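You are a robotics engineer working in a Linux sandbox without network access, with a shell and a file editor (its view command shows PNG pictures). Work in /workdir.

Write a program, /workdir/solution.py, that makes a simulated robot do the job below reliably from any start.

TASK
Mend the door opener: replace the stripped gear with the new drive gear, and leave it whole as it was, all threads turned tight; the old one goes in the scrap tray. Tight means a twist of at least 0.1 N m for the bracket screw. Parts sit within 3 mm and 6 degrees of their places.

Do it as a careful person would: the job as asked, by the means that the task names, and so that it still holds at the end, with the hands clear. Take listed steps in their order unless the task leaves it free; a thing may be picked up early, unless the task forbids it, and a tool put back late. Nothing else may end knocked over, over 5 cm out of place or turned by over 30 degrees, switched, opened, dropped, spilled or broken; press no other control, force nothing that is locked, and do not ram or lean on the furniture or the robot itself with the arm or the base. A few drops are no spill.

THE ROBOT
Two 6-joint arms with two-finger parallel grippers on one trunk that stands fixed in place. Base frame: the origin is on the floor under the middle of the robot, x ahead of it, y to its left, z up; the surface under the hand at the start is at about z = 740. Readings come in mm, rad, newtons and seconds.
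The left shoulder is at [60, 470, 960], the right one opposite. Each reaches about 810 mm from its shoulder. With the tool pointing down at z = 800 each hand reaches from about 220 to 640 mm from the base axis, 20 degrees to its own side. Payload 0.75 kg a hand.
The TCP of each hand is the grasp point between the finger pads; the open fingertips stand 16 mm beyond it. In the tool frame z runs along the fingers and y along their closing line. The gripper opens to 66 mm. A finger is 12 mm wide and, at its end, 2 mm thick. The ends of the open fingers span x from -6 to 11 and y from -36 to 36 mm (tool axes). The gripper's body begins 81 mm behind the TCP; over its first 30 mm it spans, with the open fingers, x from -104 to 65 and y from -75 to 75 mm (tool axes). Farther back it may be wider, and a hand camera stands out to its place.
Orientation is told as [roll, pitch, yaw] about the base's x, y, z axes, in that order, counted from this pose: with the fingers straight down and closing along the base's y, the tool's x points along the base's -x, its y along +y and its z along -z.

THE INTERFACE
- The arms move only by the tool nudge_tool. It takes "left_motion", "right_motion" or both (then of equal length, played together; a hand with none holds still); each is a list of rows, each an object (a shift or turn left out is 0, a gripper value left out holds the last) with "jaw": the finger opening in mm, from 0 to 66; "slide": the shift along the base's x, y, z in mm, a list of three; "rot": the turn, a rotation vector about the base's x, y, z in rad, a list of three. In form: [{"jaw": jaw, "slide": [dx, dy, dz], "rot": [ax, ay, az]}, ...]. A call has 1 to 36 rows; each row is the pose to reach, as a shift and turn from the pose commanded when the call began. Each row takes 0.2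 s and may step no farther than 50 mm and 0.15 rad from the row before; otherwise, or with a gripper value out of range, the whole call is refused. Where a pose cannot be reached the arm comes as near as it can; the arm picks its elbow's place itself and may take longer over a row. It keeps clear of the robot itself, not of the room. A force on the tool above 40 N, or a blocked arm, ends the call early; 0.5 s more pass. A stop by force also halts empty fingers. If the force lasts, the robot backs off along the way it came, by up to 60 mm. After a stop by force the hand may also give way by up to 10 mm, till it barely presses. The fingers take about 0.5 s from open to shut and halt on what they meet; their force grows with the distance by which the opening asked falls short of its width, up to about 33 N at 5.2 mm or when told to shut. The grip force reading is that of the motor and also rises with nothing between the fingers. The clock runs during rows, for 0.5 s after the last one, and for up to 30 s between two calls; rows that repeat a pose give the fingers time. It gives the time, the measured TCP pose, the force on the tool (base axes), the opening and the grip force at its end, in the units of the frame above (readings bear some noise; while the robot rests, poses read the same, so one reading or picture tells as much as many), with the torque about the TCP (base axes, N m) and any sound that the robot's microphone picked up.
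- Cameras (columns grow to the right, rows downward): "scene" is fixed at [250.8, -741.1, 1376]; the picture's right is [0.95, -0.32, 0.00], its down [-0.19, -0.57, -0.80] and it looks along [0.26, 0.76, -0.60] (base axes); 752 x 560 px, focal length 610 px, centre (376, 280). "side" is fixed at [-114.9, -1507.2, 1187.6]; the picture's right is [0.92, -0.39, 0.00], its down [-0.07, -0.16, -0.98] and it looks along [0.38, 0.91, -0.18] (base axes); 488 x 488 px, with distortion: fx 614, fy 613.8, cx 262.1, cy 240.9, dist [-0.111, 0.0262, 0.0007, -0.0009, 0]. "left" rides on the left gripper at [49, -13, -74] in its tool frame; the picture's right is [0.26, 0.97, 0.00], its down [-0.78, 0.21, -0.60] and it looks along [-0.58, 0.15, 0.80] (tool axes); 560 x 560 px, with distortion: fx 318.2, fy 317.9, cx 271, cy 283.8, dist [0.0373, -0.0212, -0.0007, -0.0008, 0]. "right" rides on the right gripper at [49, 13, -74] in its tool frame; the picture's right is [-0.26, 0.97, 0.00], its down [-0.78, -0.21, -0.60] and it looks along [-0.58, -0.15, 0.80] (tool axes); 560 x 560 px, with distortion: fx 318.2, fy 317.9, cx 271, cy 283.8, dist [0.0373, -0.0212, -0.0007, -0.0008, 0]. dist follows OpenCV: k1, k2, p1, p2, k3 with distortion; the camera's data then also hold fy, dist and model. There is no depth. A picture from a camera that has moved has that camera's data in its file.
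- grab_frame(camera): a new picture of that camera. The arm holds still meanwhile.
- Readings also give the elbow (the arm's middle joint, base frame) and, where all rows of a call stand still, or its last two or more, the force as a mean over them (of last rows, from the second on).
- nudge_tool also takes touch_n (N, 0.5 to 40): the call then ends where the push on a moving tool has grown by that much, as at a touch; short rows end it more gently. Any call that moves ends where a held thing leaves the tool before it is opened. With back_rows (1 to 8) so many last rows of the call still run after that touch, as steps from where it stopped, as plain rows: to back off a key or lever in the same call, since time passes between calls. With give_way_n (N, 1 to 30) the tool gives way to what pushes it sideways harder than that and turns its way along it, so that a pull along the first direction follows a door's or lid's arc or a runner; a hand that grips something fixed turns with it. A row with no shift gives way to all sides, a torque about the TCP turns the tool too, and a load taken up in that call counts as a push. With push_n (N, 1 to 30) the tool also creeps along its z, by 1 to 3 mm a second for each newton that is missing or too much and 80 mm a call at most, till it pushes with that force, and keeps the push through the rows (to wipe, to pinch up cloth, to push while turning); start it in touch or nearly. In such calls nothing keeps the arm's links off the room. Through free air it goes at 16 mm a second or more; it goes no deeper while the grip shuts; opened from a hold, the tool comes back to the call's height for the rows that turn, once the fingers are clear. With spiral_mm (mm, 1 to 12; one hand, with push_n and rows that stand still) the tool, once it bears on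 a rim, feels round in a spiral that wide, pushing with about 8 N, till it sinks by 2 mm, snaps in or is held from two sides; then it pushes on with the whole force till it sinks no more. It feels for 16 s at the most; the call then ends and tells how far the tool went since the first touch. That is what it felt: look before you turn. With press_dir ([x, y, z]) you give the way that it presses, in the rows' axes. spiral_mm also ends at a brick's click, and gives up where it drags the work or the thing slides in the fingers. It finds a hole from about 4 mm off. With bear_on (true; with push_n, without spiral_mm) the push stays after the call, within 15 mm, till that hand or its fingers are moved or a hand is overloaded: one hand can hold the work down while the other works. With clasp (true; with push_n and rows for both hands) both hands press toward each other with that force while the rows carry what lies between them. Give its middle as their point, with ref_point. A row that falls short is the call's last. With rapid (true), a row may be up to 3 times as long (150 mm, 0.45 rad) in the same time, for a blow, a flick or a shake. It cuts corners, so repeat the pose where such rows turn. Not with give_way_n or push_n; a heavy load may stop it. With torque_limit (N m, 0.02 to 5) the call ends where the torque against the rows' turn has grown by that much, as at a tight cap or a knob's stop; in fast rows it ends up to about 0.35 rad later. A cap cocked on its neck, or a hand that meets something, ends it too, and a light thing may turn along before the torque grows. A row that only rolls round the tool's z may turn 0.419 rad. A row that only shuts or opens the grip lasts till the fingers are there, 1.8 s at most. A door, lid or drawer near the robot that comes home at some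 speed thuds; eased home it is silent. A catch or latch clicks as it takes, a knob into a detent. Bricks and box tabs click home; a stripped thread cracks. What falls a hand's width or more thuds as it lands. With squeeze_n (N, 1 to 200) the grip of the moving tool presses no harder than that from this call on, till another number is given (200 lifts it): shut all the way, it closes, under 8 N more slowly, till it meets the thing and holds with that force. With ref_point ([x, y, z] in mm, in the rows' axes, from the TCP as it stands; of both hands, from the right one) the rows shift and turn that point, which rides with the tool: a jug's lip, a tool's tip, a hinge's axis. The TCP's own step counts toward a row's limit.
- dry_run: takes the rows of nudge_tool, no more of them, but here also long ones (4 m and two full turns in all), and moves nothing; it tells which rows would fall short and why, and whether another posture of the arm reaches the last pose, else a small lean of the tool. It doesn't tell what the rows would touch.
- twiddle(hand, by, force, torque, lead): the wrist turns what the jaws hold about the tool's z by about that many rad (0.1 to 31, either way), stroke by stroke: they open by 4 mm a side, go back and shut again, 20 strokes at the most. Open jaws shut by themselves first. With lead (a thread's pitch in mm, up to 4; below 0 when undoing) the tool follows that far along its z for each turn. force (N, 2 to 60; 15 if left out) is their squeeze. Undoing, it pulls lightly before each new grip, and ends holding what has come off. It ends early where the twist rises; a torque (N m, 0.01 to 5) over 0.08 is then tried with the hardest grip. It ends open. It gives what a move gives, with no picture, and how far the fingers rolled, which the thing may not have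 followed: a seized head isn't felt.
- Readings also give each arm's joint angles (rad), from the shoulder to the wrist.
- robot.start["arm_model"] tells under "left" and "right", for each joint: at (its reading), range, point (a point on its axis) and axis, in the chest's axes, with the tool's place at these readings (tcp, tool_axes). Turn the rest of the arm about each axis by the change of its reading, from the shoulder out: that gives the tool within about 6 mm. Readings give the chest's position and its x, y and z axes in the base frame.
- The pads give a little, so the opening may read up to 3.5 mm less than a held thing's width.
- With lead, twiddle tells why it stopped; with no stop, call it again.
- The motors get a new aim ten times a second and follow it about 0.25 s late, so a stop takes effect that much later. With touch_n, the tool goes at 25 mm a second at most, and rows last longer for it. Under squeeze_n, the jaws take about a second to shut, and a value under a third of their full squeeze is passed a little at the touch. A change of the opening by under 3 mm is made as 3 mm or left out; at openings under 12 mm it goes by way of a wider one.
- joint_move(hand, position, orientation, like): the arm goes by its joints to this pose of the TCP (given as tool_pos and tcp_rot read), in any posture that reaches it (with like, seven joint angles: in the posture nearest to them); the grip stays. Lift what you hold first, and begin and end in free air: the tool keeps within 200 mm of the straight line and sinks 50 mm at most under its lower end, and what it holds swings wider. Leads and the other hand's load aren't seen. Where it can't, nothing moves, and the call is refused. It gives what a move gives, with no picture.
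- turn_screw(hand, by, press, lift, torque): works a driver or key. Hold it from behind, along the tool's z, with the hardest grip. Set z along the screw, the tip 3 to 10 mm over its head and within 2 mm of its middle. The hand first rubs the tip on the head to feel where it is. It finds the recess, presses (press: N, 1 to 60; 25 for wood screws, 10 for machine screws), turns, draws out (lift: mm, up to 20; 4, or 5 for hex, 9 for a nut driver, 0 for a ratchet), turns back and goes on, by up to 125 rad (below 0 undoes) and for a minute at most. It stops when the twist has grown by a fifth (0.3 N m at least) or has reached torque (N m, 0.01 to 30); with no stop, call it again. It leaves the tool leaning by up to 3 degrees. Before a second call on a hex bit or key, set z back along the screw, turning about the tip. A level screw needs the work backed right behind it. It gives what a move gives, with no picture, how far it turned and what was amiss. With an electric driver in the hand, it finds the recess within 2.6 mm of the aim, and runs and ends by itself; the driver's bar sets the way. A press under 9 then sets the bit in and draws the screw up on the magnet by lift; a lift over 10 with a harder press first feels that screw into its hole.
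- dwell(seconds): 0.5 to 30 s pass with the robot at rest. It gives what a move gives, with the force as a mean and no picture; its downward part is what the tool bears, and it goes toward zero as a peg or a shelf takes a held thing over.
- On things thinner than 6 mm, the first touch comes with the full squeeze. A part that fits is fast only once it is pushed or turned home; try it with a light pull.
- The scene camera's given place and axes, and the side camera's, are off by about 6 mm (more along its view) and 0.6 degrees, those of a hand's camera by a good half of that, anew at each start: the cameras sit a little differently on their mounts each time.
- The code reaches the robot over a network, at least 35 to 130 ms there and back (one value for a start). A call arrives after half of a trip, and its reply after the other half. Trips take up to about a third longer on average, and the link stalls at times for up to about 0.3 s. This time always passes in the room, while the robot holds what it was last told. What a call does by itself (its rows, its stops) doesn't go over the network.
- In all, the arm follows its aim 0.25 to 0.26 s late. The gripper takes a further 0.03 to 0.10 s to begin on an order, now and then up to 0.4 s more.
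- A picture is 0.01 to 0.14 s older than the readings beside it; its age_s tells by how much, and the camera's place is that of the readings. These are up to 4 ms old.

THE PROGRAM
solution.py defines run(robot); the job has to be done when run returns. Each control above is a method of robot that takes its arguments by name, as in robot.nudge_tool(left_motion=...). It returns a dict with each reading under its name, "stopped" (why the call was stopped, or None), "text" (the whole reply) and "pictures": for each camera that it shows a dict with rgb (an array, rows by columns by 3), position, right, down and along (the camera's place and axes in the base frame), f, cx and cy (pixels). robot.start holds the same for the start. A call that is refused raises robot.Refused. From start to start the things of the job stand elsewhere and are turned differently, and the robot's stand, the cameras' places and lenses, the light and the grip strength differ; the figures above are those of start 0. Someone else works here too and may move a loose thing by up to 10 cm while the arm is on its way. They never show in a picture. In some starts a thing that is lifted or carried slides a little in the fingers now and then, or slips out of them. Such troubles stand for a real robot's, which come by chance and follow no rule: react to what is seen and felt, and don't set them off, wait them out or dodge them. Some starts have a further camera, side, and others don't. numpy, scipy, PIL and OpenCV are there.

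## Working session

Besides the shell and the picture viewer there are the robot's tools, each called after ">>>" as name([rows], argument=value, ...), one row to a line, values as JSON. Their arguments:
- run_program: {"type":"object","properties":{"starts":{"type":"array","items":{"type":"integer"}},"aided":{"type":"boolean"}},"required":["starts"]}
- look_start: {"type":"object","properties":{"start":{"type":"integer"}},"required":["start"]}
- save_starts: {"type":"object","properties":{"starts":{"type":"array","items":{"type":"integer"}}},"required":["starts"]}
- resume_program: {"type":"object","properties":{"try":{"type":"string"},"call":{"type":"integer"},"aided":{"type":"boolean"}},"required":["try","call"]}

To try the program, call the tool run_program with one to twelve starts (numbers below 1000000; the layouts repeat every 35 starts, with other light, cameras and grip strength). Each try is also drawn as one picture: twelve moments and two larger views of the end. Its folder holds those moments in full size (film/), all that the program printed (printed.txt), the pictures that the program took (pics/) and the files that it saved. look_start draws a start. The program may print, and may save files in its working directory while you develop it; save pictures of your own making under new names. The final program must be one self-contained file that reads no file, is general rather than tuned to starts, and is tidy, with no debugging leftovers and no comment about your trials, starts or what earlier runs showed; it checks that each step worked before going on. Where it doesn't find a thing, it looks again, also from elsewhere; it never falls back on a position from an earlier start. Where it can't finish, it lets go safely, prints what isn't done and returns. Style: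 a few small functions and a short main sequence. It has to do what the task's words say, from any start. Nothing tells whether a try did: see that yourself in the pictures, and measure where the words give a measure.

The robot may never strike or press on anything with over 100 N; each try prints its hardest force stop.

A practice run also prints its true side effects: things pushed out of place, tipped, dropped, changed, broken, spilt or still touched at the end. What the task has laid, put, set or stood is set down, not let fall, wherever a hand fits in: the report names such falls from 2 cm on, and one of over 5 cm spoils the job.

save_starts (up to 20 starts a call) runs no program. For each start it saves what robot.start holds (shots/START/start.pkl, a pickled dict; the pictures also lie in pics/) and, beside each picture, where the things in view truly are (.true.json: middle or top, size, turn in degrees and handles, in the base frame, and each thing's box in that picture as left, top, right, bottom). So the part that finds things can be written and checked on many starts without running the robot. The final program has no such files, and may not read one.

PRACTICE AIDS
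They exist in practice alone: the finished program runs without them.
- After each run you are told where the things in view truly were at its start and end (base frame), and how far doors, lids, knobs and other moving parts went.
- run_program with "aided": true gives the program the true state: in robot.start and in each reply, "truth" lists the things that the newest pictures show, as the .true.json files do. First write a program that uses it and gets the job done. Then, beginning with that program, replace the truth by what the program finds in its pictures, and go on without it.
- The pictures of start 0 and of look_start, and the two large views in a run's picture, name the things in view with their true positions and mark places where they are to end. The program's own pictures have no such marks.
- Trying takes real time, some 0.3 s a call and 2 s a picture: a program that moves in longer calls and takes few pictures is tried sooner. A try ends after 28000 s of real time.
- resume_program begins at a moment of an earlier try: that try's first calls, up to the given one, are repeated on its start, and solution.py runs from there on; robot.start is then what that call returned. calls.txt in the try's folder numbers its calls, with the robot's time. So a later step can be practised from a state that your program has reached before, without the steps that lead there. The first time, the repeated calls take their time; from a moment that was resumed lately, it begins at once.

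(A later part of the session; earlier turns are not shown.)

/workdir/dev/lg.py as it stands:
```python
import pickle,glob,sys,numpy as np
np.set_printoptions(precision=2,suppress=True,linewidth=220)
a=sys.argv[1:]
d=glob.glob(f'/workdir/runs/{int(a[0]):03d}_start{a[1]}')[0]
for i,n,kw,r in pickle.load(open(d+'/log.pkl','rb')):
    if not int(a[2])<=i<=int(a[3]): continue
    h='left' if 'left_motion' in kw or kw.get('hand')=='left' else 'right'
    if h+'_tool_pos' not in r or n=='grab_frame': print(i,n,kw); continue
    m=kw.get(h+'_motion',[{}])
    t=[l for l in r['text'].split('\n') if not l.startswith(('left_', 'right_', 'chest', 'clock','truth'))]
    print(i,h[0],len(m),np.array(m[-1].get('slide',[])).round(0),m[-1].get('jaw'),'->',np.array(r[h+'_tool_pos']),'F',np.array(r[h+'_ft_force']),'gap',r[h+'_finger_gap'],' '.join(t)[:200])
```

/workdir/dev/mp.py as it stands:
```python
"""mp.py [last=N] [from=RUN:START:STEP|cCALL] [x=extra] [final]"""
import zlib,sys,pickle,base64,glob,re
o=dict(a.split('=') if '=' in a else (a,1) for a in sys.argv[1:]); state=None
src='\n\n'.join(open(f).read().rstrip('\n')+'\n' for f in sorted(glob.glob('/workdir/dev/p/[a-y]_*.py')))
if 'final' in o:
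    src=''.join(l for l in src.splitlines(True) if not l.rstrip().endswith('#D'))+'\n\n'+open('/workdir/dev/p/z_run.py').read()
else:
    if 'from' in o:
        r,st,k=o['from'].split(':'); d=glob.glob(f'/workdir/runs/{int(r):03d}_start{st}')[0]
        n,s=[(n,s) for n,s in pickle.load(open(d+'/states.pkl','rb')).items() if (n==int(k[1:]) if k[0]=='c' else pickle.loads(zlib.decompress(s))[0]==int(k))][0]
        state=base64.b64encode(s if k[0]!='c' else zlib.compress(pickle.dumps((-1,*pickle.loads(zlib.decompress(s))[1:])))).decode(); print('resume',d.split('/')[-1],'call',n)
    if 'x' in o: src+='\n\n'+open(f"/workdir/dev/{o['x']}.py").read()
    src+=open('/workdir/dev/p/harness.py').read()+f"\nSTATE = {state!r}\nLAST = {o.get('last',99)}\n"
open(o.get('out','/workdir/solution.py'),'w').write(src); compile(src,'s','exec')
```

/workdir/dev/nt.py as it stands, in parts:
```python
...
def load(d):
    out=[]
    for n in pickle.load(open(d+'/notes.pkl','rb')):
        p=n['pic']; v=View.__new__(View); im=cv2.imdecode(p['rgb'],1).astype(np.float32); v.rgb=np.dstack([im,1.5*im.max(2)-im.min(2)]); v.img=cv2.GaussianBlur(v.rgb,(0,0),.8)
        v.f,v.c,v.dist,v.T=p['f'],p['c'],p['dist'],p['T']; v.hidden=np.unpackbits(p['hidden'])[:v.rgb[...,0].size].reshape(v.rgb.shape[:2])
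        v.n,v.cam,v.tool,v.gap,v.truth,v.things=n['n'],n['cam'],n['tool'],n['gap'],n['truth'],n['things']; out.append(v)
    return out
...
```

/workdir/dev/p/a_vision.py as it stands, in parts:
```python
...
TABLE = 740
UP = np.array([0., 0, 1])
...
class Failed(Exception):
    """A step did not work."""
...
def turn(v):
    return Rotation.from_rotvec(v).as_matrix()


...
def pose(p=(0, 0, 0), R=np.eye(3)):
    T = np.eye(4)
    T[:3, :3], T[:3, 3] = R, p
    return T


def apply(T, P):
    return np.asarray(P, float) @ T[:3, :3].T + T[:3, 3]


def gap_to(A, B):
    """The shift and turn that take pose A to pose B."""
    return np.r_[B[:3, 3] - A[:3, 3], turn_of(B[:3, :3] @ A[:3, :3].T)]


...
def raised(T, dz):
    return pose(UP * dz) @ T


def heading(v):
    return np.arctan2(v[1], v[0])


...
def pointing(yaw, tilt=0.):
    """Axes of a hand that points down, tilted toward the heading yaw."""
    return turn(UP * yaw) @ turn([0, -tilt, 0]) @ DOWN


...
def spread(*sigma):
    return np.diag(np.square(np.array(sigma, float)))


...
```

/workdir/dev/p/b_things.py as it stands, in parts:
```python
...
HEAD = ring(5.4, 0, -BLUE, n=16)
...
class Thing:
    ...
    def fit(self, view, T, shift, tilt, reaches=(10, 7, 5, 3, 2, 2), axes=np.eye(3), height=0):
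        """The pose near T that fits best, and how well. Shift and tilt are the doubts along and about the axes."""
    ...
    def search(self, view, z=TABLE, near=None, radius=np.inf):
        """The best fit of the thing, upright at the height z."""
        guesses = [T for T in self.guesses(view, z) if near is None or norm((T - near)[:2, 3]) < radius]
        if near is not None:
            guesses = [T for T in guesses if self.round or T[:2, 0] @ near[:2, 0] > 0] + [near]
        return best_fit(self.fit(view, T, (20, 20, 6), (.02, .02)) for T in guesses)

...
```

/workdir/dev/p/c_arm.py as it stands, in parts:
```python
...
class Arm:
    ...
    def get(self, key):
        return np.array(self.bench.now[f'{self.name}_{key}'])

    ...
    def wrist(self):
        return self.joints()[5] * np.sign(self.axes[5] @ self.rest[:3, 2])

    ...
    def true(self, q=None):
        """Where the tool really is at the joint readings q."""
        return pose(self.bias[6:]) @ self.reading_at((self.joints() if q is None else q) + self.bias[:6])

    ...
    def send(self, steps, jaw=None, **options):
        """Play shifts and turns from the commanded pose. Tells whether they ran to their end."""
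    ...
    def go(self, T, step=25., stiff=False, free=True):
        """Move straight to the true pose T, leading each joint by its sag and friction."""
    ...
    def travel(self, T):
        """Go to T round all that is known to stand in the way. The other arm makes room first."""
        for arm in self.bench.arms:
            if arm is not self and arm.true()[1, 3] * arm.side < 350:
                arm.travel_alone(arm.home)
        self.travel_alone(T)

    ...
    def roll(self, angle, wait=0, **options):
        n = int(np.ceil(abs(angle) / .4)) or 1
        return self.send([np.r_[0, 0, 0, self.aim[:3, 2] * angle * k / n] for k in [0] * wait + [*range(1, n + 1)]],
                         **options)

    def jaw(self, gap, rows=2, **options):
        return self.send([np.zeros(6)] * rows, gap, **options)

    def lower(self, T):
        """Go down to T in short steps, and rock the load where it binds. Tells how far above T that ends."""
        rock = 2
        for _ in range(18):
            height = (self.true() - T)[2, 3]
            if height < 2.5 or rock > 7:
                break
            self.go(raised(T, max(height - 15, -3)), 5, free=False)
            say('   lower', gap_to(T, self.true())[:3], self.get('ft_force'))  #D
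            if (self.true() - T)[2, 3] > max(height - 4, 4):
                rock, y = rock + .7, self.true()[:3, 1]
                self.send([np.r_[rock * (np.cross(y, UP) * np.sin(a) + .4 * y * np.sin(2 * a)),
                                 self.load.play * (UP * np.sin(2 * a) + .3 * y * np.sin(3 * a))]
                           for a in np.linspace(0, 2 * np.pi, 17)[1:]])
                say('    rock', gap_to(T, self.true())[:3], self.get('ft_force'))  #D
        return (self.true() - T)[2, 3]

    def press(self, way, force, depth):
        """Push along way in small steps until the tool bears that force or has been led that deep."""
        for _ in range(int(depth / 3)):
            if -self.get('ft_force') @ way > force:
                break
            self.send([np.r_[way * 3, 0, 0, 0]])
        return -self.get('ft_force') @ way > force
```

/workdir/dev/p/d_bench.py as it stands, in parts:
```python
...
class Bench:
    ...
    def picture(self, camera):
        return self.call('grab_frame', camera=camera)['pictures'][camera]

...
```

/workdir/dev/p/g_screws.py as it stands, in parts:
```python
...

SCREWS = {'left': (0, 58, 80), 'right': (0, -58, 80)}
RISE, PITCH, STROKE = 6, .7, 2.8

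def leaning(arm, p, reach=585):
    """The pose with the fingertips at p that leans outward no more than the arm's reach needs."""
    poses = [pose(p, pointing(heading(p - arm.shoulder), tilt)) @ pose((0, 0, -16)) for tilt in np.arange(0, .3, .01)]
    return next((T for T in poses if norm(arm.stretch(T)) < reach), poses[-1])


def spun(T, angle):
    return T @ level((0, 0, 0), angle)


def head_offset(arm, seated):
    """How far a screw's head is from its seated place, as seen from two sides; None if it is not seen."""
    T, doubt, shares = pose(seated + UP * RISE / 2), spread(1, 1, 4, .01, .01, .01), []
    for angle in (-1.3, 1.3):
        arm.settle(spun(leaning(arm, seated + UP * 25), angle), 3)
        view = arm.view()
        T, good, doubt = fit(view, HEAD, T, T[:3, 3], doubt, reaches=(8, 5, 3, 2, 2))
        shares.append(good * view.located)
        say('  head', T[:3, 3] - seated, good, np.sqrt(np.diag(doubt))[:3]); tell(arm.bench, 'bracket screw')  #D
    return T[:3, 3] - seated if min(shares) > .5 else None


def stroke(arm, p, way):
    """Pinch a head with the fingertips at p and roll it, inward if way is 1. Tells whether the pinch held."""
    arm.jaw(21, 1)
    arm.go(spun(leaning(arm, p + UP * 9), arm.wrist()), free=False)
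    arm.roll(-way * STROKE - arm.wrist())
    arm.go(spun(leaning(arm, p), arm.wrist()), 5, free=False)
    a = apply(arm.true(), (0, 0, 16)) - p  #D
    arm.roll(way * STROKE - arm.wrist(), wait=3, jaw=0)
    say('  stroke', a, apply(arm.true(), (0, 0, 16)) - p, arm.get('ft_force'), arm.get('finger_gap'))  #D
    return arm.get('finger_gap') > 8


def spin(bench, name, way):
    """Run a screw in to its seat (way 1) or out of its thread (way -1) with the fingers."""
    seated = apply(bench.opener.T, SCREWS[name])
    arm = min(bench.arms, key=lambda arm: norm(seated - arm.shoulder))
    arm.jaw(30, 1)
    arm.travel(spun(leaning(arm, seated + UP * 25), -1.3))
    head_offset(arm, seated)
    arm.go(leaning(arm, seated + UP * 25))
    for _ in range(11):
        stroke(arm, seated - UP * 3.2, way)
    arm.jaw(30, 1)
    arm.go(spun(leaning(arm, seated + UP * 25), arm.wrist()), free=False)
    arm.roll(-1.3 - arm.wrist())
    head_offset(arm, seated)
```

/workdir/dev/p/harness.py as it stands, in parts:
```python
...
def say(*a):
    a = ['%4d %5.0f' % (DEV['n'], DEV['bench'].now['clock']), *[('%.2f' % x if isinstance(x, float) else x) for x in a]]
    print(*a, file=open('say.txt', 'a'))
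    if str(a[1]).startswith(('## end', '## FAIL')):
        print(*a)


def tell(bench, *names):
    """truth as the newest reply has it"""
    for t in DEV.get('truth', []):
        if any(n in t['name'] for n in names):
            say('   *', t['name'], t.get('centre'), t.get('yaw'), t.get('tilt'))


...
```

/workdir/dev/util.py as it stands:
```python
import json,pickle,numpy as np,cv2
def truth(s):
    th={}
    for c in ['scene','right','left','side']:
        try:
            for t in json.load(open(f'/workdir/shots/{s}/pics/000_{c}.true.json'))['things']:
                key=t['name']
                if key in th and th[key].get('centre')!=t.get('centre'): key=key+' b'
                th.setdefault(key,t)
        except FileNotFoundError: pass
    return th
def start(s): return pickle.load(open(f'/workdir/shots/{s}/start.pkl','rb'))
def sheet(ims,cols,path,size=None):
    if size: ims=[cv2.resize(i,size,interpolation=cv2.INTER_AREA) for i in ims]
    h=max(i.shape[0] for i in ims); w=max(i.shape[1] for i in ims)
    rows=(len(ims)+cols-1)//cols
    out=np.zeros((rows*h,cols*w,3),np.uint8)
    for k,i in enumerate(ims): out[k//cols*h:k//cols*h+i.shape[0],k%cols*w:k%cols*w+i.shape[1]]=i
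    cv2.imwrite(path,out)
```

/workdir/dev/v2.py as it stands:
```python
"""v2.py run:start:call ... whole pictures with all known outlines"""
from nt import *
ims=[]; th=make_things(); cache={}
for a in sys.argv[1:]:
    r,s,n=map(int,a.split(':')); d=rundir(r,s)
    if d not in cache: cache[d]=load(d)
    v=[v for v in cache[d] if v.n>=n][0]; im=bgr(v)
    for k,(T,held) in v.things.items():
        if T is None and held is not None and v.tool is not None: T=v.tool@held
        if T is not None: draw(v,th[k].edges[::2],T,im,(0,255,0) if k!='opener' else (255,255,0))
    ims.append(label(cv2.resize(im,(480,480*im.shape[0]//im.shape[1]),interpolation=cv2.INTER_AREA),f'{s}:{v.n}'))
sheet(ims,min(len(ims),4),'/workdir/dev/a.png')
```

View /workdir/dev/a.png

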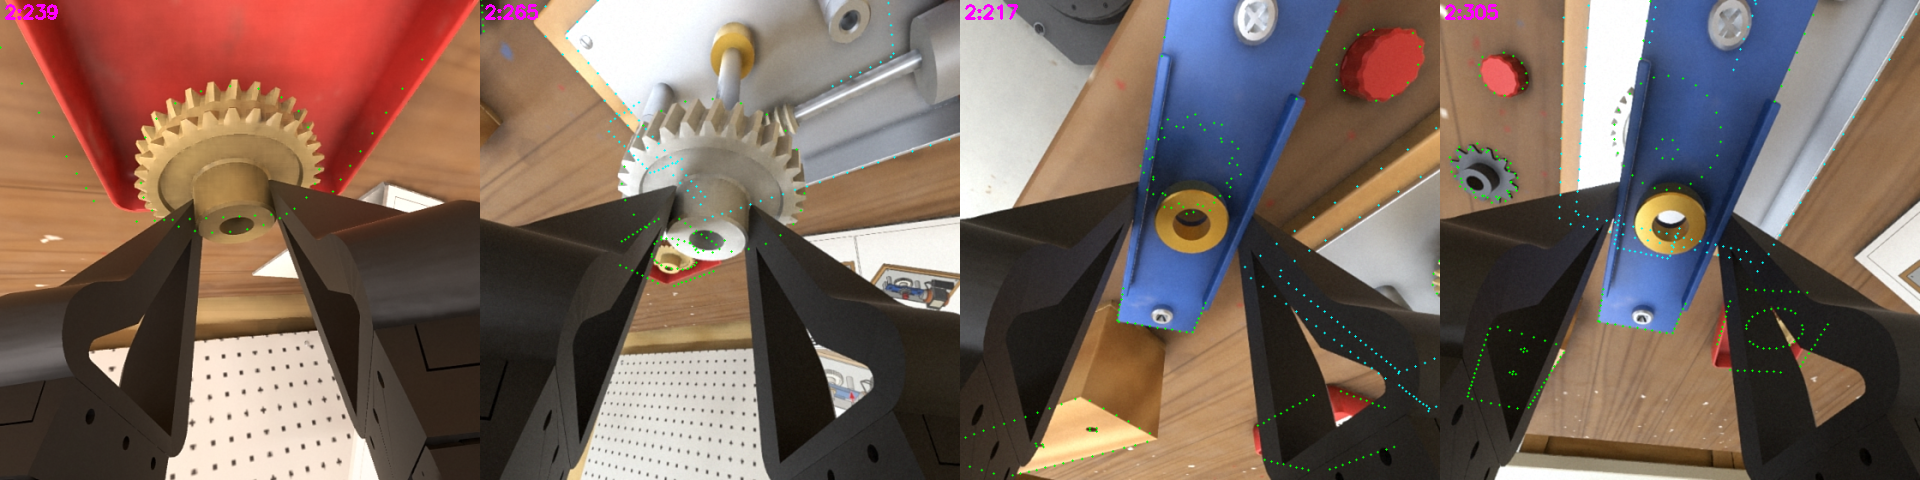

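```bash
cd /workdir/dev; python3 v2.py 42:2:255 42:2:289 42:5:240 42:5:250; grep -v "route" ../runs/042_start2/say.txt | cut -c1-170 | awk '/## 7/{f=1} /## 8/{f=0} f' | head -12;  grep -v "route" ../runs/042_start5/say.txt | cut -c1-170 | awk '/## 6/{f=1} /## 8/{f=0} f'; python3 lg.py 42 2 255 265
```

```text
 250   486 ## 7 fit the new gear
 250   486 spot new gear 84.70 [306. 140. 740.]
 250   486 choose new gear left cost 66.04 tilt 20.05 [(array([599., 129., 740.]), np.float64(0.78), 5), (array([445.,  66., 774.]), np.float64(0.0), 14)]
 255   497   locate left [-0.  0.  0.] [0. 0. 0.] 0.00 [1.24 1.86 2.24]
 255   497 spot new gear [-1.54  1.04  2.42] [-0.04  0.   -0.  ] 0.81
 261   504 pinched new gear [-0.93 -0.15 -1.35] 28.9 [ 9.8 -6.9  0.3]
 265   513   locate left [-0.13 -0.6  -0.08] [-0.15  0.07  0.03] 0.57 [0.4  0.63 0.51]
 265   513 in hand new gear [-6.38  0.03 -0.39] [ 0.    0.93 -0.  ] 0.55 at [451.63  59.27 876.12] 28.9
 267   515 over [-0.46  0.26 -0.9 ] [-0.19 -0.12  0.18]
 268   518    lower [-0.29  0.3  85.46] [-0.4  0.6  1.5]
 269   520    lower [ 1.48 -1.21 73.15] [ 0.2 -0.4  2.6]
 270   522    lower [ 1.66 -0.88 60.27] [ 2.4 -1.8  2.2]
 217   443 ## 6 put the stripped gear in the tray
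 217   443 choose stripped gear right cost 8.18 tilt 0.00 [(array([405., -41., 774.]), np.float64(0.7), 12), (array([ 543., -279.,  744.]), np.float64(0.0), 25)]
 222   450   locate right [ 0.39 -0.7  -0.5 ] [-0.11  0.05 -0.04] 0.82 [0.35 0.39 0.22]
 222   450 spot on shaft stripped gear [-0.18 -0.23  0.41] [ 0.01  0.01 -0.  ] 0.94
 222   450    * stripped gear [400.0, -40.0, 789.0] -90.00 0
 225   456 pinched stripped gear [-0.48 -0.03  0.26] 28.9 [ 3.5  4.8 -0.1]
 229   467   locate right [-0. -0.  0.] [ 0.  0. -0.] 0.00 [2.56 3.55 1.39]
 229   467 in hand stripped gear [ 1.34 -0.07 -2.34] [ 0.03 -0.13  0.  ] 0.58 at [ 541.21 -279.78  781.08] 28.9
 229   467    * stripped gear [537.0, -279.0, 794.0] -160.00 0
 232   470 over [0.78 0.14 1.31] [ 0.32 -0.61 -0.02]
 233   473    lower [ 0.38 -0.16 24.26] [-2.3 -1.6  2.2]
 234   475    lower [-1.04 -0.86 10.74] [-4.7 -2.1  1.7]
 235   477    lower [-0.13 -0.29  1.79] [-6.6 -1.5  7.7]
 235   477 pressed [-0.13 -0.29  1.79] [-6.6 -1.5  7.7]
 238   480   locate right [-0. -0.  0.] [ 0. -0. -0.] 0.00 [2.49 3.57 1.33]
 238   480 spot stripped gear [ 2.19 -0.23 -2.11] [ 0.02  0.05 -0.  ] 1.00
 238   480    * stripped gear [539.0, -279.0, 759.0] -160.00 0
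 238   480 ## 7 fit the new gear
 238   480 choose new gear left cost 39.46 tilt 16.04 [(array([403., 271., 740.]), np.float64(0.0), 49), (array([405., -41., 774.]), np.float64(0.38), 10)]
 243   491   locate left [-0.  0.  0.] [ 0. -0.  0.] 0.00 [8.04 4.67 5.2 ]
 243   491 spot new gear [0.93 1.47 3.28] [-0.01  0.04  0.  ] 0.87
 251   501 pinched new gear [-0.94 -0.38 -0.29] 28.6 [-1.7  0.8 -0.4]
 255   510   locate left [ 0.27 -0.48  1.66] [-0.19 -0.13  0.14] 0.66 [0.37 0.42 0.31]
 255   510 in hand new gear [-0.44 -0.04  0.57] [ 0.01 -1.3   0.  ] 0.55 at [404.5  -39.8  861.72] 28.6
 258   513 over [ 0.08  1.21 -4.08] [ 0.58  0.17 -0.15]
 259   515    lower [ 1.21 -1.19 80.5 ] [ 1.7 -1.6  2.5]
 260   518    lower [ 4.18 -3.35 78.9 ] [-2.6  4.6 11.6]
 261   521     rock [-0.61  0.34 60.27] [-6.3  9.8 -1.5]
 262   524    lower [-0.54  0.52 46.51] [-3.4  5.2  5.9]
 263   526    lower [-0.95  0.88 28.98] [-1.3  0.8  3.6]
 264   528    lower [-0.7   0.82 11.64] [-3.9  4.7  5.2]
 265   530    lower [-0.19  0.68  1.  ] [-2.6  3.8 15.2]
 265   530 pressed [-0.19  0.68  1.  ] [-2.6  3.8 15.2]
 268   534   locate left [-0.12 -0.25  0.07] [ 0.01 -0.04 -0.14] 0.90 [0.42 0.39 0.32]
 268   534 spot on shaft new gear [ 0.09 -0.74 -0.55] [ 0.03 -0.01 -0.  ] 0.69
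255 grab_frame {'camera': 'left'}
256 l 2 [-1. -0.  1.] None -> [597.4 116.5 803.2] F [ 7.9 -6.1 -0.8] gap 52.5 left joints allow a turn about the tool's z of: [3.84, -2.094]
257 l 8 [ -1.   1. -37.] None -> [596.5 117.1 774.8] F [ 1.6 -0.8  1.3] gap 52.5 left joints allow a turn about the tool's z of: [3.84, -2.094]
258 l 2 [ 3. -3. 10.] None -> [597.1 116.7 773.4] F [11.3 -8.9  0.5] gap 52.9 left joints allow a turn about the tool's z of: [3.84, -2.094]
259 l 2 [-0.  0.  1.] None -> [597.1 116.7 773.5] F [ 9.9 -7.9 -1. ] gap 52.9 left joints allow a turn about the tool's z of: [3.84, -2.094]
260 l 2 [ 0. -0.  1.] None -> [597.1 116.8 773.6] F [ 6.  -5.1 -1.7] gap 52.5 left joints allow a turn about the tool's z of: [3.84, -2.094]
261 l 3 [0. 0. 0.] 0 -> [597.1 116.6 774.1] F [ 9.8 -6.9  0.3] gap 28.9 left joints allow a turn about the tool's z of: [3.84, -2.094]
262 l 15 [-0. -0. 70.] None -> [597.4 116.6 833.1] F [ 6.6 -5.2 -4.1] gap 28.9 left joints allow a turn about the tool's z of: [3.84, -2.094]
263 l 7 [-20.  13.  64.] None -> [582.4 128.4 902.2] F [ 9.5 -7.2 -2.1] gap 28.9 left joints allow a turn about the tool's z of: [3.84, -2.094]
264 l 13 [-137.  -78.    0.] None -> [447.7  52.1 906.9] F [ 6.7 -7.5 -1.3] gap 28.9 left joints allow a turn about the tool's z of: [2.967, -2.967]
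265 grab_frame {'camera': 'left'}
```

View /workdir/dev/a.png

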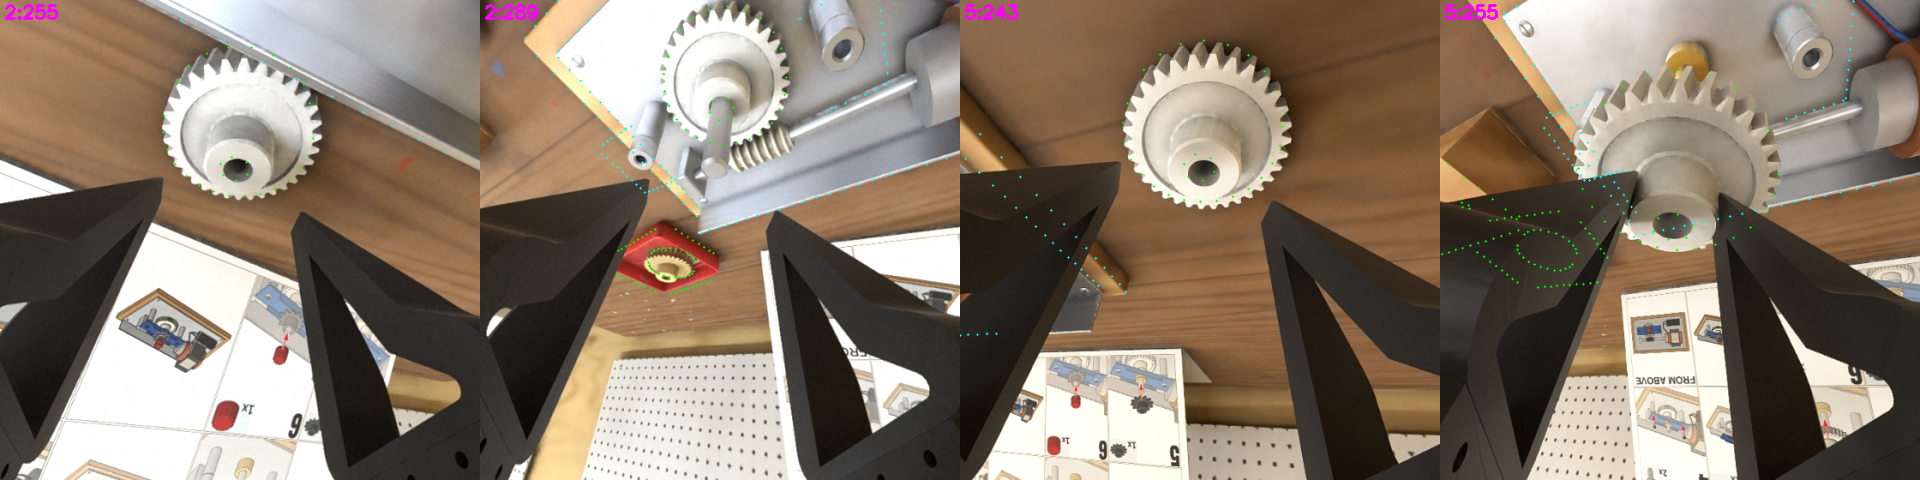

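```bash
cd /workdir/dev; python3 - <<'E'
s=open('p/c_arm.py').read()
a=s.index("        rock = 2\n"); b=s.index("    def press(self")
s=s[:a]+"""        rock, height = 2, (self.true() - T)[2, 3]
        while height > 4.5 and rock < 7:
            self.go(raised(T, max(height - 15, -3)), 5, free=False)
            say('   lower', gap_to(T, self.true())[:3], self.get('ft_force'))  #D
            if (self.true() - T)[2, 3] > max(height - 4, 4.5):
                rock, y = rock + .7, self.true()[:3, 1]
                self.send([np.r_[rock * (np.cross(y, UP) * np.sin(a) + .4 * y * np.sin(2 * a)),
                                 self.load.play * (UP * np.sin(2 * a) + .3 * y * np.sin(3 * a))]
                           for a in np.linspace(0, 2 * np.pi, 17)[1:]])
                say('    rock', gap_to(T, self.true())[:3], self.get('ft_force'))  #D
            height = (self.true() - T)[2, 3]

"""+s[b:]
s=s.replace("and rock the load where it binds. Tells how far above T that ends.","and rock the load where it binds.")
open('p/c_arm.py','w').write(s)
s=open('p/g_screws.py').read()
s=s.replace("SCREWS = {'left': (0, 58, 80), 'right': (0, -58, 80)}","SCREWS = {'left': (0, 58, 77.5), 'right': (0, -58, 77.5)}")
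s=s.replace("seated - UP * 3.2","seated - UP * 1")
s=s.replace("        stroke(arm, seated - UP * 1, way)\n","        stroke(arm, seated - UP * 1, way)\n        bench.picture('scene'); bench.picture('side'); tell(bench, 'bracket screw')  #D\n")
open('p/g_screws.py','w').write(s)
E
python3 mp.py from=42:2:9 last=11
```

```text
resume 042_start2 call 315
```

```bash
cd /workdir/dev; sed -i "s/bench.picture('scene'); bench.picture('side'); tell/bench.picture(arm.name); tell/" p/g_screws.py; python3 mp.py from=42:2:9 last=11
```

```text
resume 042_start2 call 315
```

>>> resume_program(try="042_start2", call=315, aided=true)

```text
start 2: the program ran to its end; ended at 902 s after 175 calls; force stops 0; side effects: none; picture: runs/043_start2/film.png
truly, at the start (base frame, mm): new drive gear middle [603.0, 124.0, 755.0], turned 151.0 degrees; bearing bracket middle [450.0, 60.0, 818.0], turned -90.0 degrees; chain sprocket middle [450.0, 60.0, 833.0], turned -90.0 degrees; bracket screw middle [450.0, 118.0, 811.0], turned -90.0 degrees; bracket screw middle [450.0, 2.0, 811.0], turned -90.0 degrees; shaft cap middle [450.0, 60.0, 851.0], turned -90.0 degrees; stripped gear middle [450.0, 60.0, 789.0], turned -90.0 degrees; scrap tray inside top [627.0, -147.0, 744.0], turned 11.0 degrees; cross screwdriver middle [332.0, -287.0, 848.0], turned -124.0 degrees; screw block middle [346.0, -225.0, 775.0], turned -106.0 degrees; scrap tray middle [627.0, -147.0, 754.0], turned -79.0 degrees
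truly, at the end (base frame, mm): new drive gear middle [450.0, 60.0, 789.0], turned 96.0 degrees; bearing bracket middle [450.0, 61.0, 818.0], turned -89.0 degrees; chain sprocket middle [311.0, -22.0, 748.0], turned -106.0 degrees; bracket screw middle [450.0, 118.0, 811.0], turned 138.0 degrees; bracket screw middle [450.0, 2.0, 811.0], turned 119.0 degrees; shaft cap middle [336.0, 62.0, 748.0], turned -100.0 degrees; stripped gear middle [642.0, -150.0, 759.0], turned -113.0 degrees; scrap tray inside top [627.0, -147.0, 744.0], turned 11.0 degrees; cross screwdriver middle [332.0, -287.0, 848.0], turned -124.0 degrees; scrap tray middle [627.0, -147.0, 754.0], turned -79.0 degrees; screw block middle [346.0, -225.0, 775.0], turned -106.0 degrees; leaflet middle [808.0, 171.0, 873.0], turned -101.0 degrees
 490   902 ## end 11 cpu 3.01
```

```bash
cd /workdir/dev; grep -v "route\|locate" ../runs/043_start2/say.txt | cut -c1-170 | awk '/## 9/{s="118.0"} /## 10/{s="[ ]-?[0-3].0,"} !($0~/bracket screw/ && $0~s)'
```

```text
 315   595 ## 9 run in the right screw
 320   606   head [0.12 0.14 5.6 ] 1.00 [0.75 0.41 1.56]
 320   606    * bracket screw [450.0, 2.0, 817.0] 139.00 0
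 323   613   head [-0.21 -0.06  6.35] 1.00 [0.17 0.18 0.34]
 323   613    * bracket screw [450.0, 2.0, 817.0] 139.00 0
 329   627   stroke [ 0.86 -0.78 -0.15] [ 1.   -0.57 -0.13] [ 2.7 -3.4  4.1] 9.6
 330   627    * bracket screw [450.0, 2.0, 816.0] 175.00 0
 335   638   stroke [-0.27  0.67 -0.24] [ 0.01  0.3  -0.58] [-4.6  5.3  4. ] 9.6
 336   638    * bracket screw [450.0, 2.0, 815.0] -140.00 0
 341   650   stroke [-1.    0.6  -0.23] [-0.06  0.06 -0.53] [ 4.4 -4.4  8.5] 9.6
 342   650    * bracket screw [450.0, 2.0, 814.0] -102.00 0
 347   662   stroke [ 1.91 -0.    0.63] [ 0.65 -0.32 -0.05] [ 1.2 -1.2  2.9] 9.6
 348   662    * bracket screw [450.0, 2.0, 813.0] -50.00 0
 353   674   stroke [ 0.44 -0.39  0.55] [ 0.53 -0.23 -0.52] [ 2.8 -3.1  8. ] 9.6
 354   674    * bracket screw [450.0, 2.0, 813.0] -13.00 0
 359   685   stroke [ 0.61  1.07 -0.31] [0.17 0.1  0.01] [ 3.  -2.7  8.5] 9.2
 360   685    * bracket screw [450.0, 2.0, 812.0] 34.00 0
 365   697   stroke [ 1.91 -0.94  1.41] [ 0.94 -0.44  0.77] [ 6.2 -6.5  7.9] 9.2
 366   697    * bracket screw [450.0, 2.0, 811.0] 122.00 0
 371   707 STOPPED stopped in row 8 (left hand): the held thing left the tool; the commanded pose is now the measured one [439.68   2.9  833.13] 0.0
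 372   708   stroke [ 1.4  -0.11  0.1 ] [-4.61 -6.52  0.82] [ 0.5 -1.3 -0.9] 0.0
 373   708    * bracket screw [450.0, 2.0, 811.0] 119.00 0
 378   718   stroke [ 1.8  -2.06  2.7 ] [-9.59 -9.26 -0.68] [-0.9  0.   1.8] 0.0
 379   718    * bracket screw [450.0, 2.0, 811.0] 119.00 0
 384   728 STOPPED stopped in row 8 (left hand): the held thing left the tool; the commanded pose is now the measured one [439.27   3.01 831.73] 0.0
 385   728   stroke [ 0.22 -1.94  1.29] [-5.35 -6.25  0.92] [-3.6  4.8 -1.6] 0.0
 391   736 STOPPED stopped in row 8 (left hand): the held thing left the tool; the commanded pose is now the measured one [438.97   3.1  831.84] 0.0
 392   736   stroke [ 1.25  0.4  -0.14] [-5.63 -6.34  2.34] [-6.5  7.4 -0.9] 0.0
 393   736    * bracket screw [450.0, 2.0, 811.0] 119.00 0
 398   740   head [-0.27 -0.22 -0.03] 1.00 [0.71 0.41 1.67]
 398   740    * bracket screw [450.0, 2.0, 811.0] 119.00 0
 402   748   head [-0.27 -0.3   0.15] 1.00 [0.18 0.17 0.37]
 402   748    * bracket screw [450.0, 2.0, 811.0] 119.00 0
 402   748 ## 10 run in the left screw
 408   760   head [ 0.43 -0.06  5.86] 1.00 [0.57 0.62 1.66]
 408   760    * bracket screw [450.0, 118.0, 817.0] 155.00 0
 411   767   head [ 0.32 -0.08  6.  ] 1.00 [0.17 0.17 0.34]
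 411   767    * bracket screw [450.0, 118.0, 817.0] 155.00 0
 417   781   stroke [ 0.3  -0.85 -1.01] [ 1.21 -0.04 -0.82] [-0.9  2.3  2.8] 9.6
 418   781    * bracket screw [450.0, 118.0, 816.0] -162.00 0
 423   792   stroke [ 0.55 -0.39 -0.77] [ 1.04  0.18 -0.79] [-1.7  1.1  3.9] 9.6
 424   792    * bracket screw [450.0, 118.0, 815.0] -125.00 0
 429   804   stroke [ 0.06 -0.17 -0.9 ] [ 0.45  0.11 -0.8 ] [-2.9  1.3  2.3] 9.6
 430   804    * bracket screw [450.0, 118.0, 814.0] -87.00 0
 435   816   stroke [ 0.97 -0.75 -0.92] [ 1.26 -0.33 -0.61] [ 0.3 -1.1  3.5] 9.6
 436   816    * bracket screw [450.0, 118.0, 813.0] -40.00 0
 441   827   stroke [ 1.17 -0.61  0.67] [ 1.61  0.04 -0.62] [ 4.2 -3.3  2.9] 9.6
 442   827    * bracket screw [450.0, 118.0, 813.0] -3.00 0
 447   839   stroke [-0.34  0.7  -0.65] [ 0.02  0.75 -0.74] [-3.3  3.5  4.4] 9.6
 448   839    * bracket screw [450.0, 118.0, 812.0] 42.00 0
 453   851   stroke [ 0.94  0.22 -0.7 ] [ 0.43  0.63 -0.78] [-4.4  2.7  4.5] 9.6
 454   851    * bracket screw [450.0, 118.0, 811.0] 141.00 0
 459   861 STOPPED stopped in row 9 (left hand): the held thing left the tool; the commanded pose is now the measured one [440.74 117.6  831.77] 0.0
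 460   862   stroke [ 1.46 -1.08  1.27] [-5.13 -6.41 -0.61] [-1.6  3.  -0.8] 0.0
 461   862    * bracket screw [450.0, 118.0, 811.0] 139.00 0
 466   870 STOPPED stopped in row 11 (left hand): the held thing left the tool; the commanded pose is now the measured one [438.05 122.01 831.74] 0.0
 467   871   stroke [ 0.04 -0.14 -0.9 ] [-8.09 -1.46 -0.41] [-4.   5.  -0.4] 0.0
 468   871    * bracket screw [450.0, 118.0, 811.0] 140.00 0
 473   879 STOPPED stopped in row 9 (left hand): the held thing left the tool; the commanded pose is now the measured one [439.54 118.85 831.77] 0.0
 474   880   stroke [ 0.1 -0.5 -0.7] [-6.1  -5.11 -0.63] [-4.1  4.8 -0.9] 0.0
 475   880    * bracket screw [450.0, 118.0, 811.0] 141.00 0
 480   889 STOPPED stopped in row 12 (left hand): the held thing left the tool; the commanded pose is now the measured one [438.82 126.7  831.92] 0.0
 481   890   stroke [-0.13 -0.12 -0.18] [-7.49  3.07 -0.35] [-3.7  3.4 -0.5] 0.0
 482   890    * bracket screw [450.0, 118.0, 811.0] 138.00 0
 487   895   head [-0.16 -0.35  0.79] 1.00 [0.56 0.59 1.66]
 487   895    * bracket screw [450.0, 118.0, 811.0] 138.00 0
 490   902   head [ 0.18 -0.04 -0.16] 1.00 [0.16 0.16 0.35]
 490   902    * bracket screw [450.0, 118.0, 811.0] 138.00 0
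 490   902 ## end 11 cpu 3.01
```

```bash
cd /workdir/dev; python3 - <<'E'
s=open('p/g_screws.py').read()
a=s.index("def spin(")
s=s[:a]+'''def spin(bench, name, way):
    """Run a screw in to its seat (way 1) or out of its thread (way -1) with the fingers."""
    seated = apply(bench.opener.T, SCREWS[name])
    arm, left = min(bench.arms, key=lambda arm: norm(seated - arm.shoulder)), RISE
    arm.jaw(30, 1)
    arm.travel(leaning(arm, seated + UP * 25))
    for _ in range(4):
        arm.view()
        for k in range(int(left / PITCH * np.pi / STROKE) + 3):
            if not stroke(arm, seated - UP, way) and (way > 0 or k > 1):
                break
        height = head_height(arm, seated)
        left = height if way > 0 else RISE - height
        if left < .9:
            return
    raise Failed(f'the {name} screw does not turn')
'''
s=s.replace("RISE, PITCH, STROKE = 6, .7, 2.8","RISE, PITCH, STROKE = 6, 1, 2.8")
a=s.index("def head_offset("); b=s.index("def stroke(")
s=s[:a]+'''def head_height(arm, seated):
    """How far a screw's head stands over its seat, as seen from two sides."""
    arm.jaw(30, 1)
    arm.go(spun(leaning(arm, seated + UP * 25), arm.wrist()), free=False)
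    for angles in ((-1.3, 1.3), (.8, -.8)):
        T, doubt, seen = pose(seated + UP * RISE / 2), spread(1, 1, 4, .01, .01, .01), True
        for angle in angles:
            arm.roll(angle - arm.wrist())
            view = arm.view()
            T, good, doubt = fit(view, HEAD, T, T[:3, 3], doubt, reaches=(8, 5, 3, 2, 2))
            seen &= view.located and good > .7
            say('  head', T[:3, 3] - seated, good, view.located); tell(arm.bench, 'bracket screw')  #D
        if seen:
            return T[2, 3] - seated[2]
    raise Failed('a screw is not in its hole')


'''+s[b:]
open('p/g_screws.py','w').write(s)
E
cat > x2.py <<'E'
def extra(b):
    arm = b.right
    far = max(norm((apply(b.opener.T, p) - arm.shoulder)[:2]) for p in SCREWS.values())
    tilt = np.interp(far, (600, 700), (0, .46))
    hole = apply(b.block.T, (0, -60, 5))
    yaw = heading(hole - arm.shoulder)
    say('far', far, tilt, hole)
    arm.jaw(64, 1)
    for back, up in ((0, 125), (40, 125), (40, 160)):
        T = pose(hole + UP * (132 + up) - turn(UP * yaw)[:, 0] * back, pointing(yaw, tilt * (back == 0)))
        arm.travel(T)
        v = arm.view()
        say(b.block.search(v, TABLE, b.block.T, 130)); tell(b, 'screwdriver', 'block')
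E
python3 mp.py last=1 x=x2
```

```text
(no output)
```

>>> run_program(starts=[2,5,26,12], aided=true)

```text
start 2: the program ran to its end; ended at 31 s after 21 calls; force stops 0; side effects: none; picture: runs/044_start2/film.png
truly, at the start (base frame, mm): new drive gear middle [603.0, 124.0, 755.0], turned 151.0 degrees; bearing bracket middle [450.0, 60.0, 818.0], turned -90.0 degrees; chain sprocket middle [450.0, 60.0, 833.0], turned -90.0 degrees; bracket screw middle [450.0, 118.0, 811.0], turned -90.0 degrees; bracket screw middle [450.0, 2.0, 811.0], turned -90.0 degrees; shaft cap middle [450.0, 60.0, 851.0], turned -90.0 degrees; stripped gear middle [450.0, 60.0, 789.0], turned -90.0 degrees; scrap tray inside top [627.0, -147.0, 744.0], turned 11.0 degrees; cross screwdriver middle [332.0, -287.0, 848.0], turned -124.0 degrees; screw block middle [346.0, -225.0, 775.0], turned -106.0 degrees; scrap tray middle [627.0, -147.0, 754.0], turned -79.0 degrees
truly, at the end (base frame, mm): new drive gear middle [603.0, 124.0, 755.0], turned 151.0 degrees; bearing bracket middle [450.0, 60.0, 818.0], turned -90.0 degrees; chain sprocket middle [450.0, 60.0, 833.0], turned -90.0 degrees; bracket screw middle [450.0, 118.0, 811.0], turned -90.0 degrees; bracket screw middle [450.0, 2.0, 811.0], turned -90.0 degrees; shaft cap middle [450.0, 60.0, 851.0], turned -90.0 degrees; stripped gear middle [450.0, 60.0, 789.0], turned -90.0 degrees; scrap tray inside top [627.0, -147.0, 744.0], turned 11.0 degrees; cross screwdriver middle [332.0, -287.0, 848.0], turned -124.0 degrees; screw block middle [346.0, -225.0, 775.0], turned -106.0 degrees
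  14    20 ## end 1 cpu 3.55

start 5: the program ran to its end; ended at 32 s after 21 calls; force stops 0; side effects: none; picture: runs/044_start5/film.png
truly, at the start (base frame, mm): new drive gear middle [399.0, 272.0, 755.0], turned -113.0 degrees; bearing bracket middle [400.0, -40.0, 818.0], turned -90.0 degrees; chain sprocket middle [400.0, -40.0, 833.0], turned -90.0 degrees; bracket screw middle [400.0, 18.0, 811.0], turned -90.0 degrees; bracket screw middle [400.0, -98.0, 811.0], turned -90.0 degrees; shaft cap middle [400.0, -40.0, 851.0], turned -90.0 degrees; stripped gear middle [400.0, -40.0, 789.0], turned -90.0 degrees; scrap tray inside top [538.0, -281.0, 744.0], turned -7.0 degrees; cross screwdriver middle [424.0, -335.0, 848.0], turned -105.0 degrees; screw block middle [418.0, -272.0, 775.0], turned -87.0 degrees; scrap tray middle [538.0, -281.0, 754.0], turned -97.0 degrees
truly, at the end (base frame, mm): new drive gear middle [399.0, 272.0, 755.0], turned -113.0 degrees; bearing bracket middle [400.0, -40.0, 818.0], turned -90.0 degrees; chain sprocket middle [400.0, -40.0, 833.0], turned -90.0 degrees; bracket screw middle [400.0, 18.0, 811.0], turned -90.0 degrees; bracket screw middle [400.0, -98.0, 811.0], turned -90.0 degrees; shaft cap middle [400.0, -40.0, 851.0], turned -90.0 degrees; stripped gear middle [400.0, -40.0, 789.0], turned -90.0 degrees; scrap tray inside top [538.0, -281.0, 744.0], turned -7.0 degrees; cross screwdriver middle [424.0, -335.0, 848.0], turned -105.0 degrees; screw block middle [418.0, -272.0, 775.0], turned -87.0 degrees; scrap tray middle [538.0, -281.0, 754.0], turned -97.0 degrees
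  14    23 ## end 1 cpu 2.80

start 26: the program ran to its end; ended at 33 s after 21 calls; force stops 0; side effects: none; picture: runs/044_start26/film.png
truly, at the start (base frame, mm): new drive gear middle [585.0, 292.0, 755.0], turned 28.0 degrees; bearing bracket middle [450.0, 10.0, 818.0], turned -90.0 degrees; chain sprocket middle [450.0, 10.0, 833.0], turned -90.0 degrees; bracket screw middle [450.0, 68.0, 811.0], turned -90.0 degrees; bracket screw middle [450.0, -48.0, 811.0], turned -90.0 degrees; shaft cap middle [450.0, 10.0, 851.0], turned -90.0 degrees; stripped gear middle [450.0, 10.0, 789.0], turned -90.0 degrees; scrap tray inside top [578.0, -189.0, 744.0], turned -7.0 degrees; cross screwdriver middle [398.0, -365.0, 848.0], turned -110.0 degrees; screw block middle [397.0, -301.0, 775.0], turned -92.0 degrees; scrap tray middle [578.0, -189.0, 754.0], turned -97.0 degrees
truly, at the end (base frame, mm): new drive gear middle [585.0, 292.0, 755.0], turned 28.0 degrees; bearing bracket middle [450.0, 10.0, 818.0], turned -90.0 degrees; chain sprocket middle [450.0, 10.0, 833.0], turned -90.0 degrees; bracket screw middle [450.0, 68.0, 811.0], turned -90.0 degrees; bracket screw middle [450.0, -48.0, 811.0], turned -90.0 degrees; shaft cap middle [450.0, 10.0, 851.0], turned -90.0 degrees; stripped gear middle [450.0, 10.0, 789.0], turned -90.0 degrees; scrap tray inside top [578.0, -189.0, 744.0], turned -7.0 degrees; cross screwdriver middle [398.0, -365.0, 848.0], turned -110.0 degrees; screw block middle [397.0, -301.0, 775.0], turned -92.0 degrees; scrap tray middle [578.0, -189.0, 754.0], turned -97.0 degrees
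  14    23 ## end 1 cpu 2.90

start 12: the program ran to its end; ended at 32 s after 21 calls; force stops 0; side effects: none; picture: runs/044_start12/film.png
truly, at the start (base frame, mm): new drive gear middle [508.0, 221.0, 755.0], turned 101.0 degrees; bearing bracket middle [350.0, 60.0, 818.0], turned -90.0 degrees; chain sprocket middle [350.0, 60.0, 833.0], turned -90.0 degrees; bracket screw middle [350.0, 118.0, 811.0], turned -90.0 degrees; bracket screw middle [350.0, 2.0, 811.0], turned -90.0 degrees; shaft cap middle [350.0, 60.0, 851.0], turned -90.0 degrees; stripped gear middle [350.0, 60.0, 789.0], turned -90.0 degrees; scrap tray inside top [496.0, -139.0, 744.0], turned -2.0 degrees; cross screwdriver middle [341.0, -289.0, 848.0], turned -120.0 degrees; screw block middle [352.0, -227.0, 775.0], turned -102.0 degrees; scrap tray middle [496.0, -139.0, 754.0], turned -92.0 degrees; leaflet middle [714.0, 93.0, 873.0], turned -80.0 degrees
truly, at the end (base frame, mm): new drive gear middle [508.0, 221.0, 755.0], turned 101.0 degrees; bearing bracket middle [350.0, 60.0, 818.0], turned -90.0 degrees; chain sprocket middle [350.0, 60.0, 833.0], turned -90.0 degrees; bracket screw middle [350.0, 118.0, 811.0], turned -90.0 degrees; bracket screw middle [350.0, 2.0, 811.0], turned -90.0 degrees; shaft cap middle [350.0, 60.0, 851.0], turned -90.0 degrees; stripped gear middle [350.0, 60.0, 789.0], turned -90.0 degrees; scrap tray inside top [496.0, -139.0, 744.0], turned -2.0 degrees; cross screwdriver middle [341.0, -289.0, 848.0], turned -120.0 degrees; screw block middle [352.0, -227.0, 775.0], turned -102.0 degrees; scrap tray middle [496.0, -139.0, 754.0], turned -92.0 degrees
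  14    22 ## end 1 cpu 3.38
```

```bash
cd /workdir/dev; python3 v2.py 44:2:16 44:2:18 44:2:21 44:5:16 44:26:16 44:26:18 44:12:16 44:12:18; python3 -c "
import cv2; i=cv2.imread('a.png'); cv2.imwrite('a.png',cv2.resize(i,None,fx=.8,fy=.8,interpolation=cv2.INTER_AREA))"; python3 -c "
from util import *
for s in range(35):
    t=truth(s); d=t['cross screwdriver']; b=t['screw block']; a=np.radians(b['yaw']); R=np.array([[np.cos(a),np.sin(a)],[-np.sin(a),np.cos(a)]])
    print(s,b['centre'][:2],b['yaw'],(R@(np.array(d['handles'][0][:2])-b['centre'][:2])).round(),(R@(np.array(d['centre'][:2])-b['centre'][:2])).round(),d['tilt'],end=' | ' if s%2==0 else '\n')"
```

```text
0 [408.0, -278.0] -78.0 [59.  4.] [63.  3.] 86 | 1 [437.0, -304.0] -73.0 [60.  4.] [64.  3.] 86
2 [346.0, -225.0] -106.0 [59.  4.] [63.  4.] 86 | 3 [334.0, -126.0] -77.0 [60.  5.] [63.  4.] 86
4 [323.0, -224.0] -100.0 [58.  4.] [62.  3.] 86 | 5 [418.0, -272.0] -87.0 [59.  4.] [63.  3.] 86
6 [299.0, -258.0] -96.0 [59.  3.] [63.  2.] 86 | 7 [330.0, -343.0] -79.0 [60.  4.] [64.  3.] 86
8 [351.0, -165.0] -103.0 [60.  5.] [63.  3.] 86 | 9 [315.0, -280.0] -90.0 [60.  4.] [64.  3.] 86
10 [337.0, -271.0] -94.0 [60.  4.] [64.  2.] 86 | 11 [373.0, -386.0] -112.0 [59.  3.] [63.  3.] 86
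12 [352.0, -227.0] -102.0 [59.  3.] [63.  2.] 86 | 13 [320.0, -202.0] -80.0 [60.  4.] [63.  3.] 86
14 [329.0, -247.0] -91.0 [59.  4.] [63.  3.] 86 | 15 [386.0, -256.0] -76.0 [60.  4.] [64.  3.] 86
16 [313.0, -242.0] -81.0 [59.  5.] [63.  4.] 86 | 17 [388.0, -264.0] -117.0 [59.  4.] [63.  3.] 86
18 [343.0, -293.0] -109.0 [59.  4.] [63.  3.] 86 | 19 [428.0, -154.0] -76.0 [60.  5.] [64.  4.] 86
20 [343.0, -264.0] -81.0 [58.  5.] [62.  3.] 86 | 21 [335.0, -319.0] -108.0 [60.  4.] [63.  3.] 86
22 [349.0, -447.0] -60.0 [59.  5.] [64.  3.] 86 | 23 [325.0, -240.0] -93.0 [59.  4.] [63.  3.] 86
24 [321.0, -252.0] -65.0 [58.  5.] [63.  3.] 86 | 25 [326.0, -316.0] -111.0 [59.  5.] [64.  4.] 86
26 [397.0, -301.0] -92.0 [60.  4.] [64.  3.] 86 | 27 [329.0, -322.0] -100.0 [59.  4.] [63.  3.] 86
28 [393.0, -365.0] -63.0 [59.  4.] [63.  3.] 86 | 29 [300.0, -233.0] -90.0 [59.  3.] [63.  2.] 86
30 [346.0, -329.0] -56.0 [59.  4.] [62.  3.] 86 | 31 [307.0, -265.0] -81.0 [58.  4.] [63.  3.] 86
32 [360.0, -173.0] -103.0 [60.  5.] [63.  3.] 86 | 33 [349.0, -182.0] -58.0 [59.  3.] [63.  3.] 86
34 [357.0, -257.0] -62.0 [59.  4.] [63.  3.] 86 | 
```

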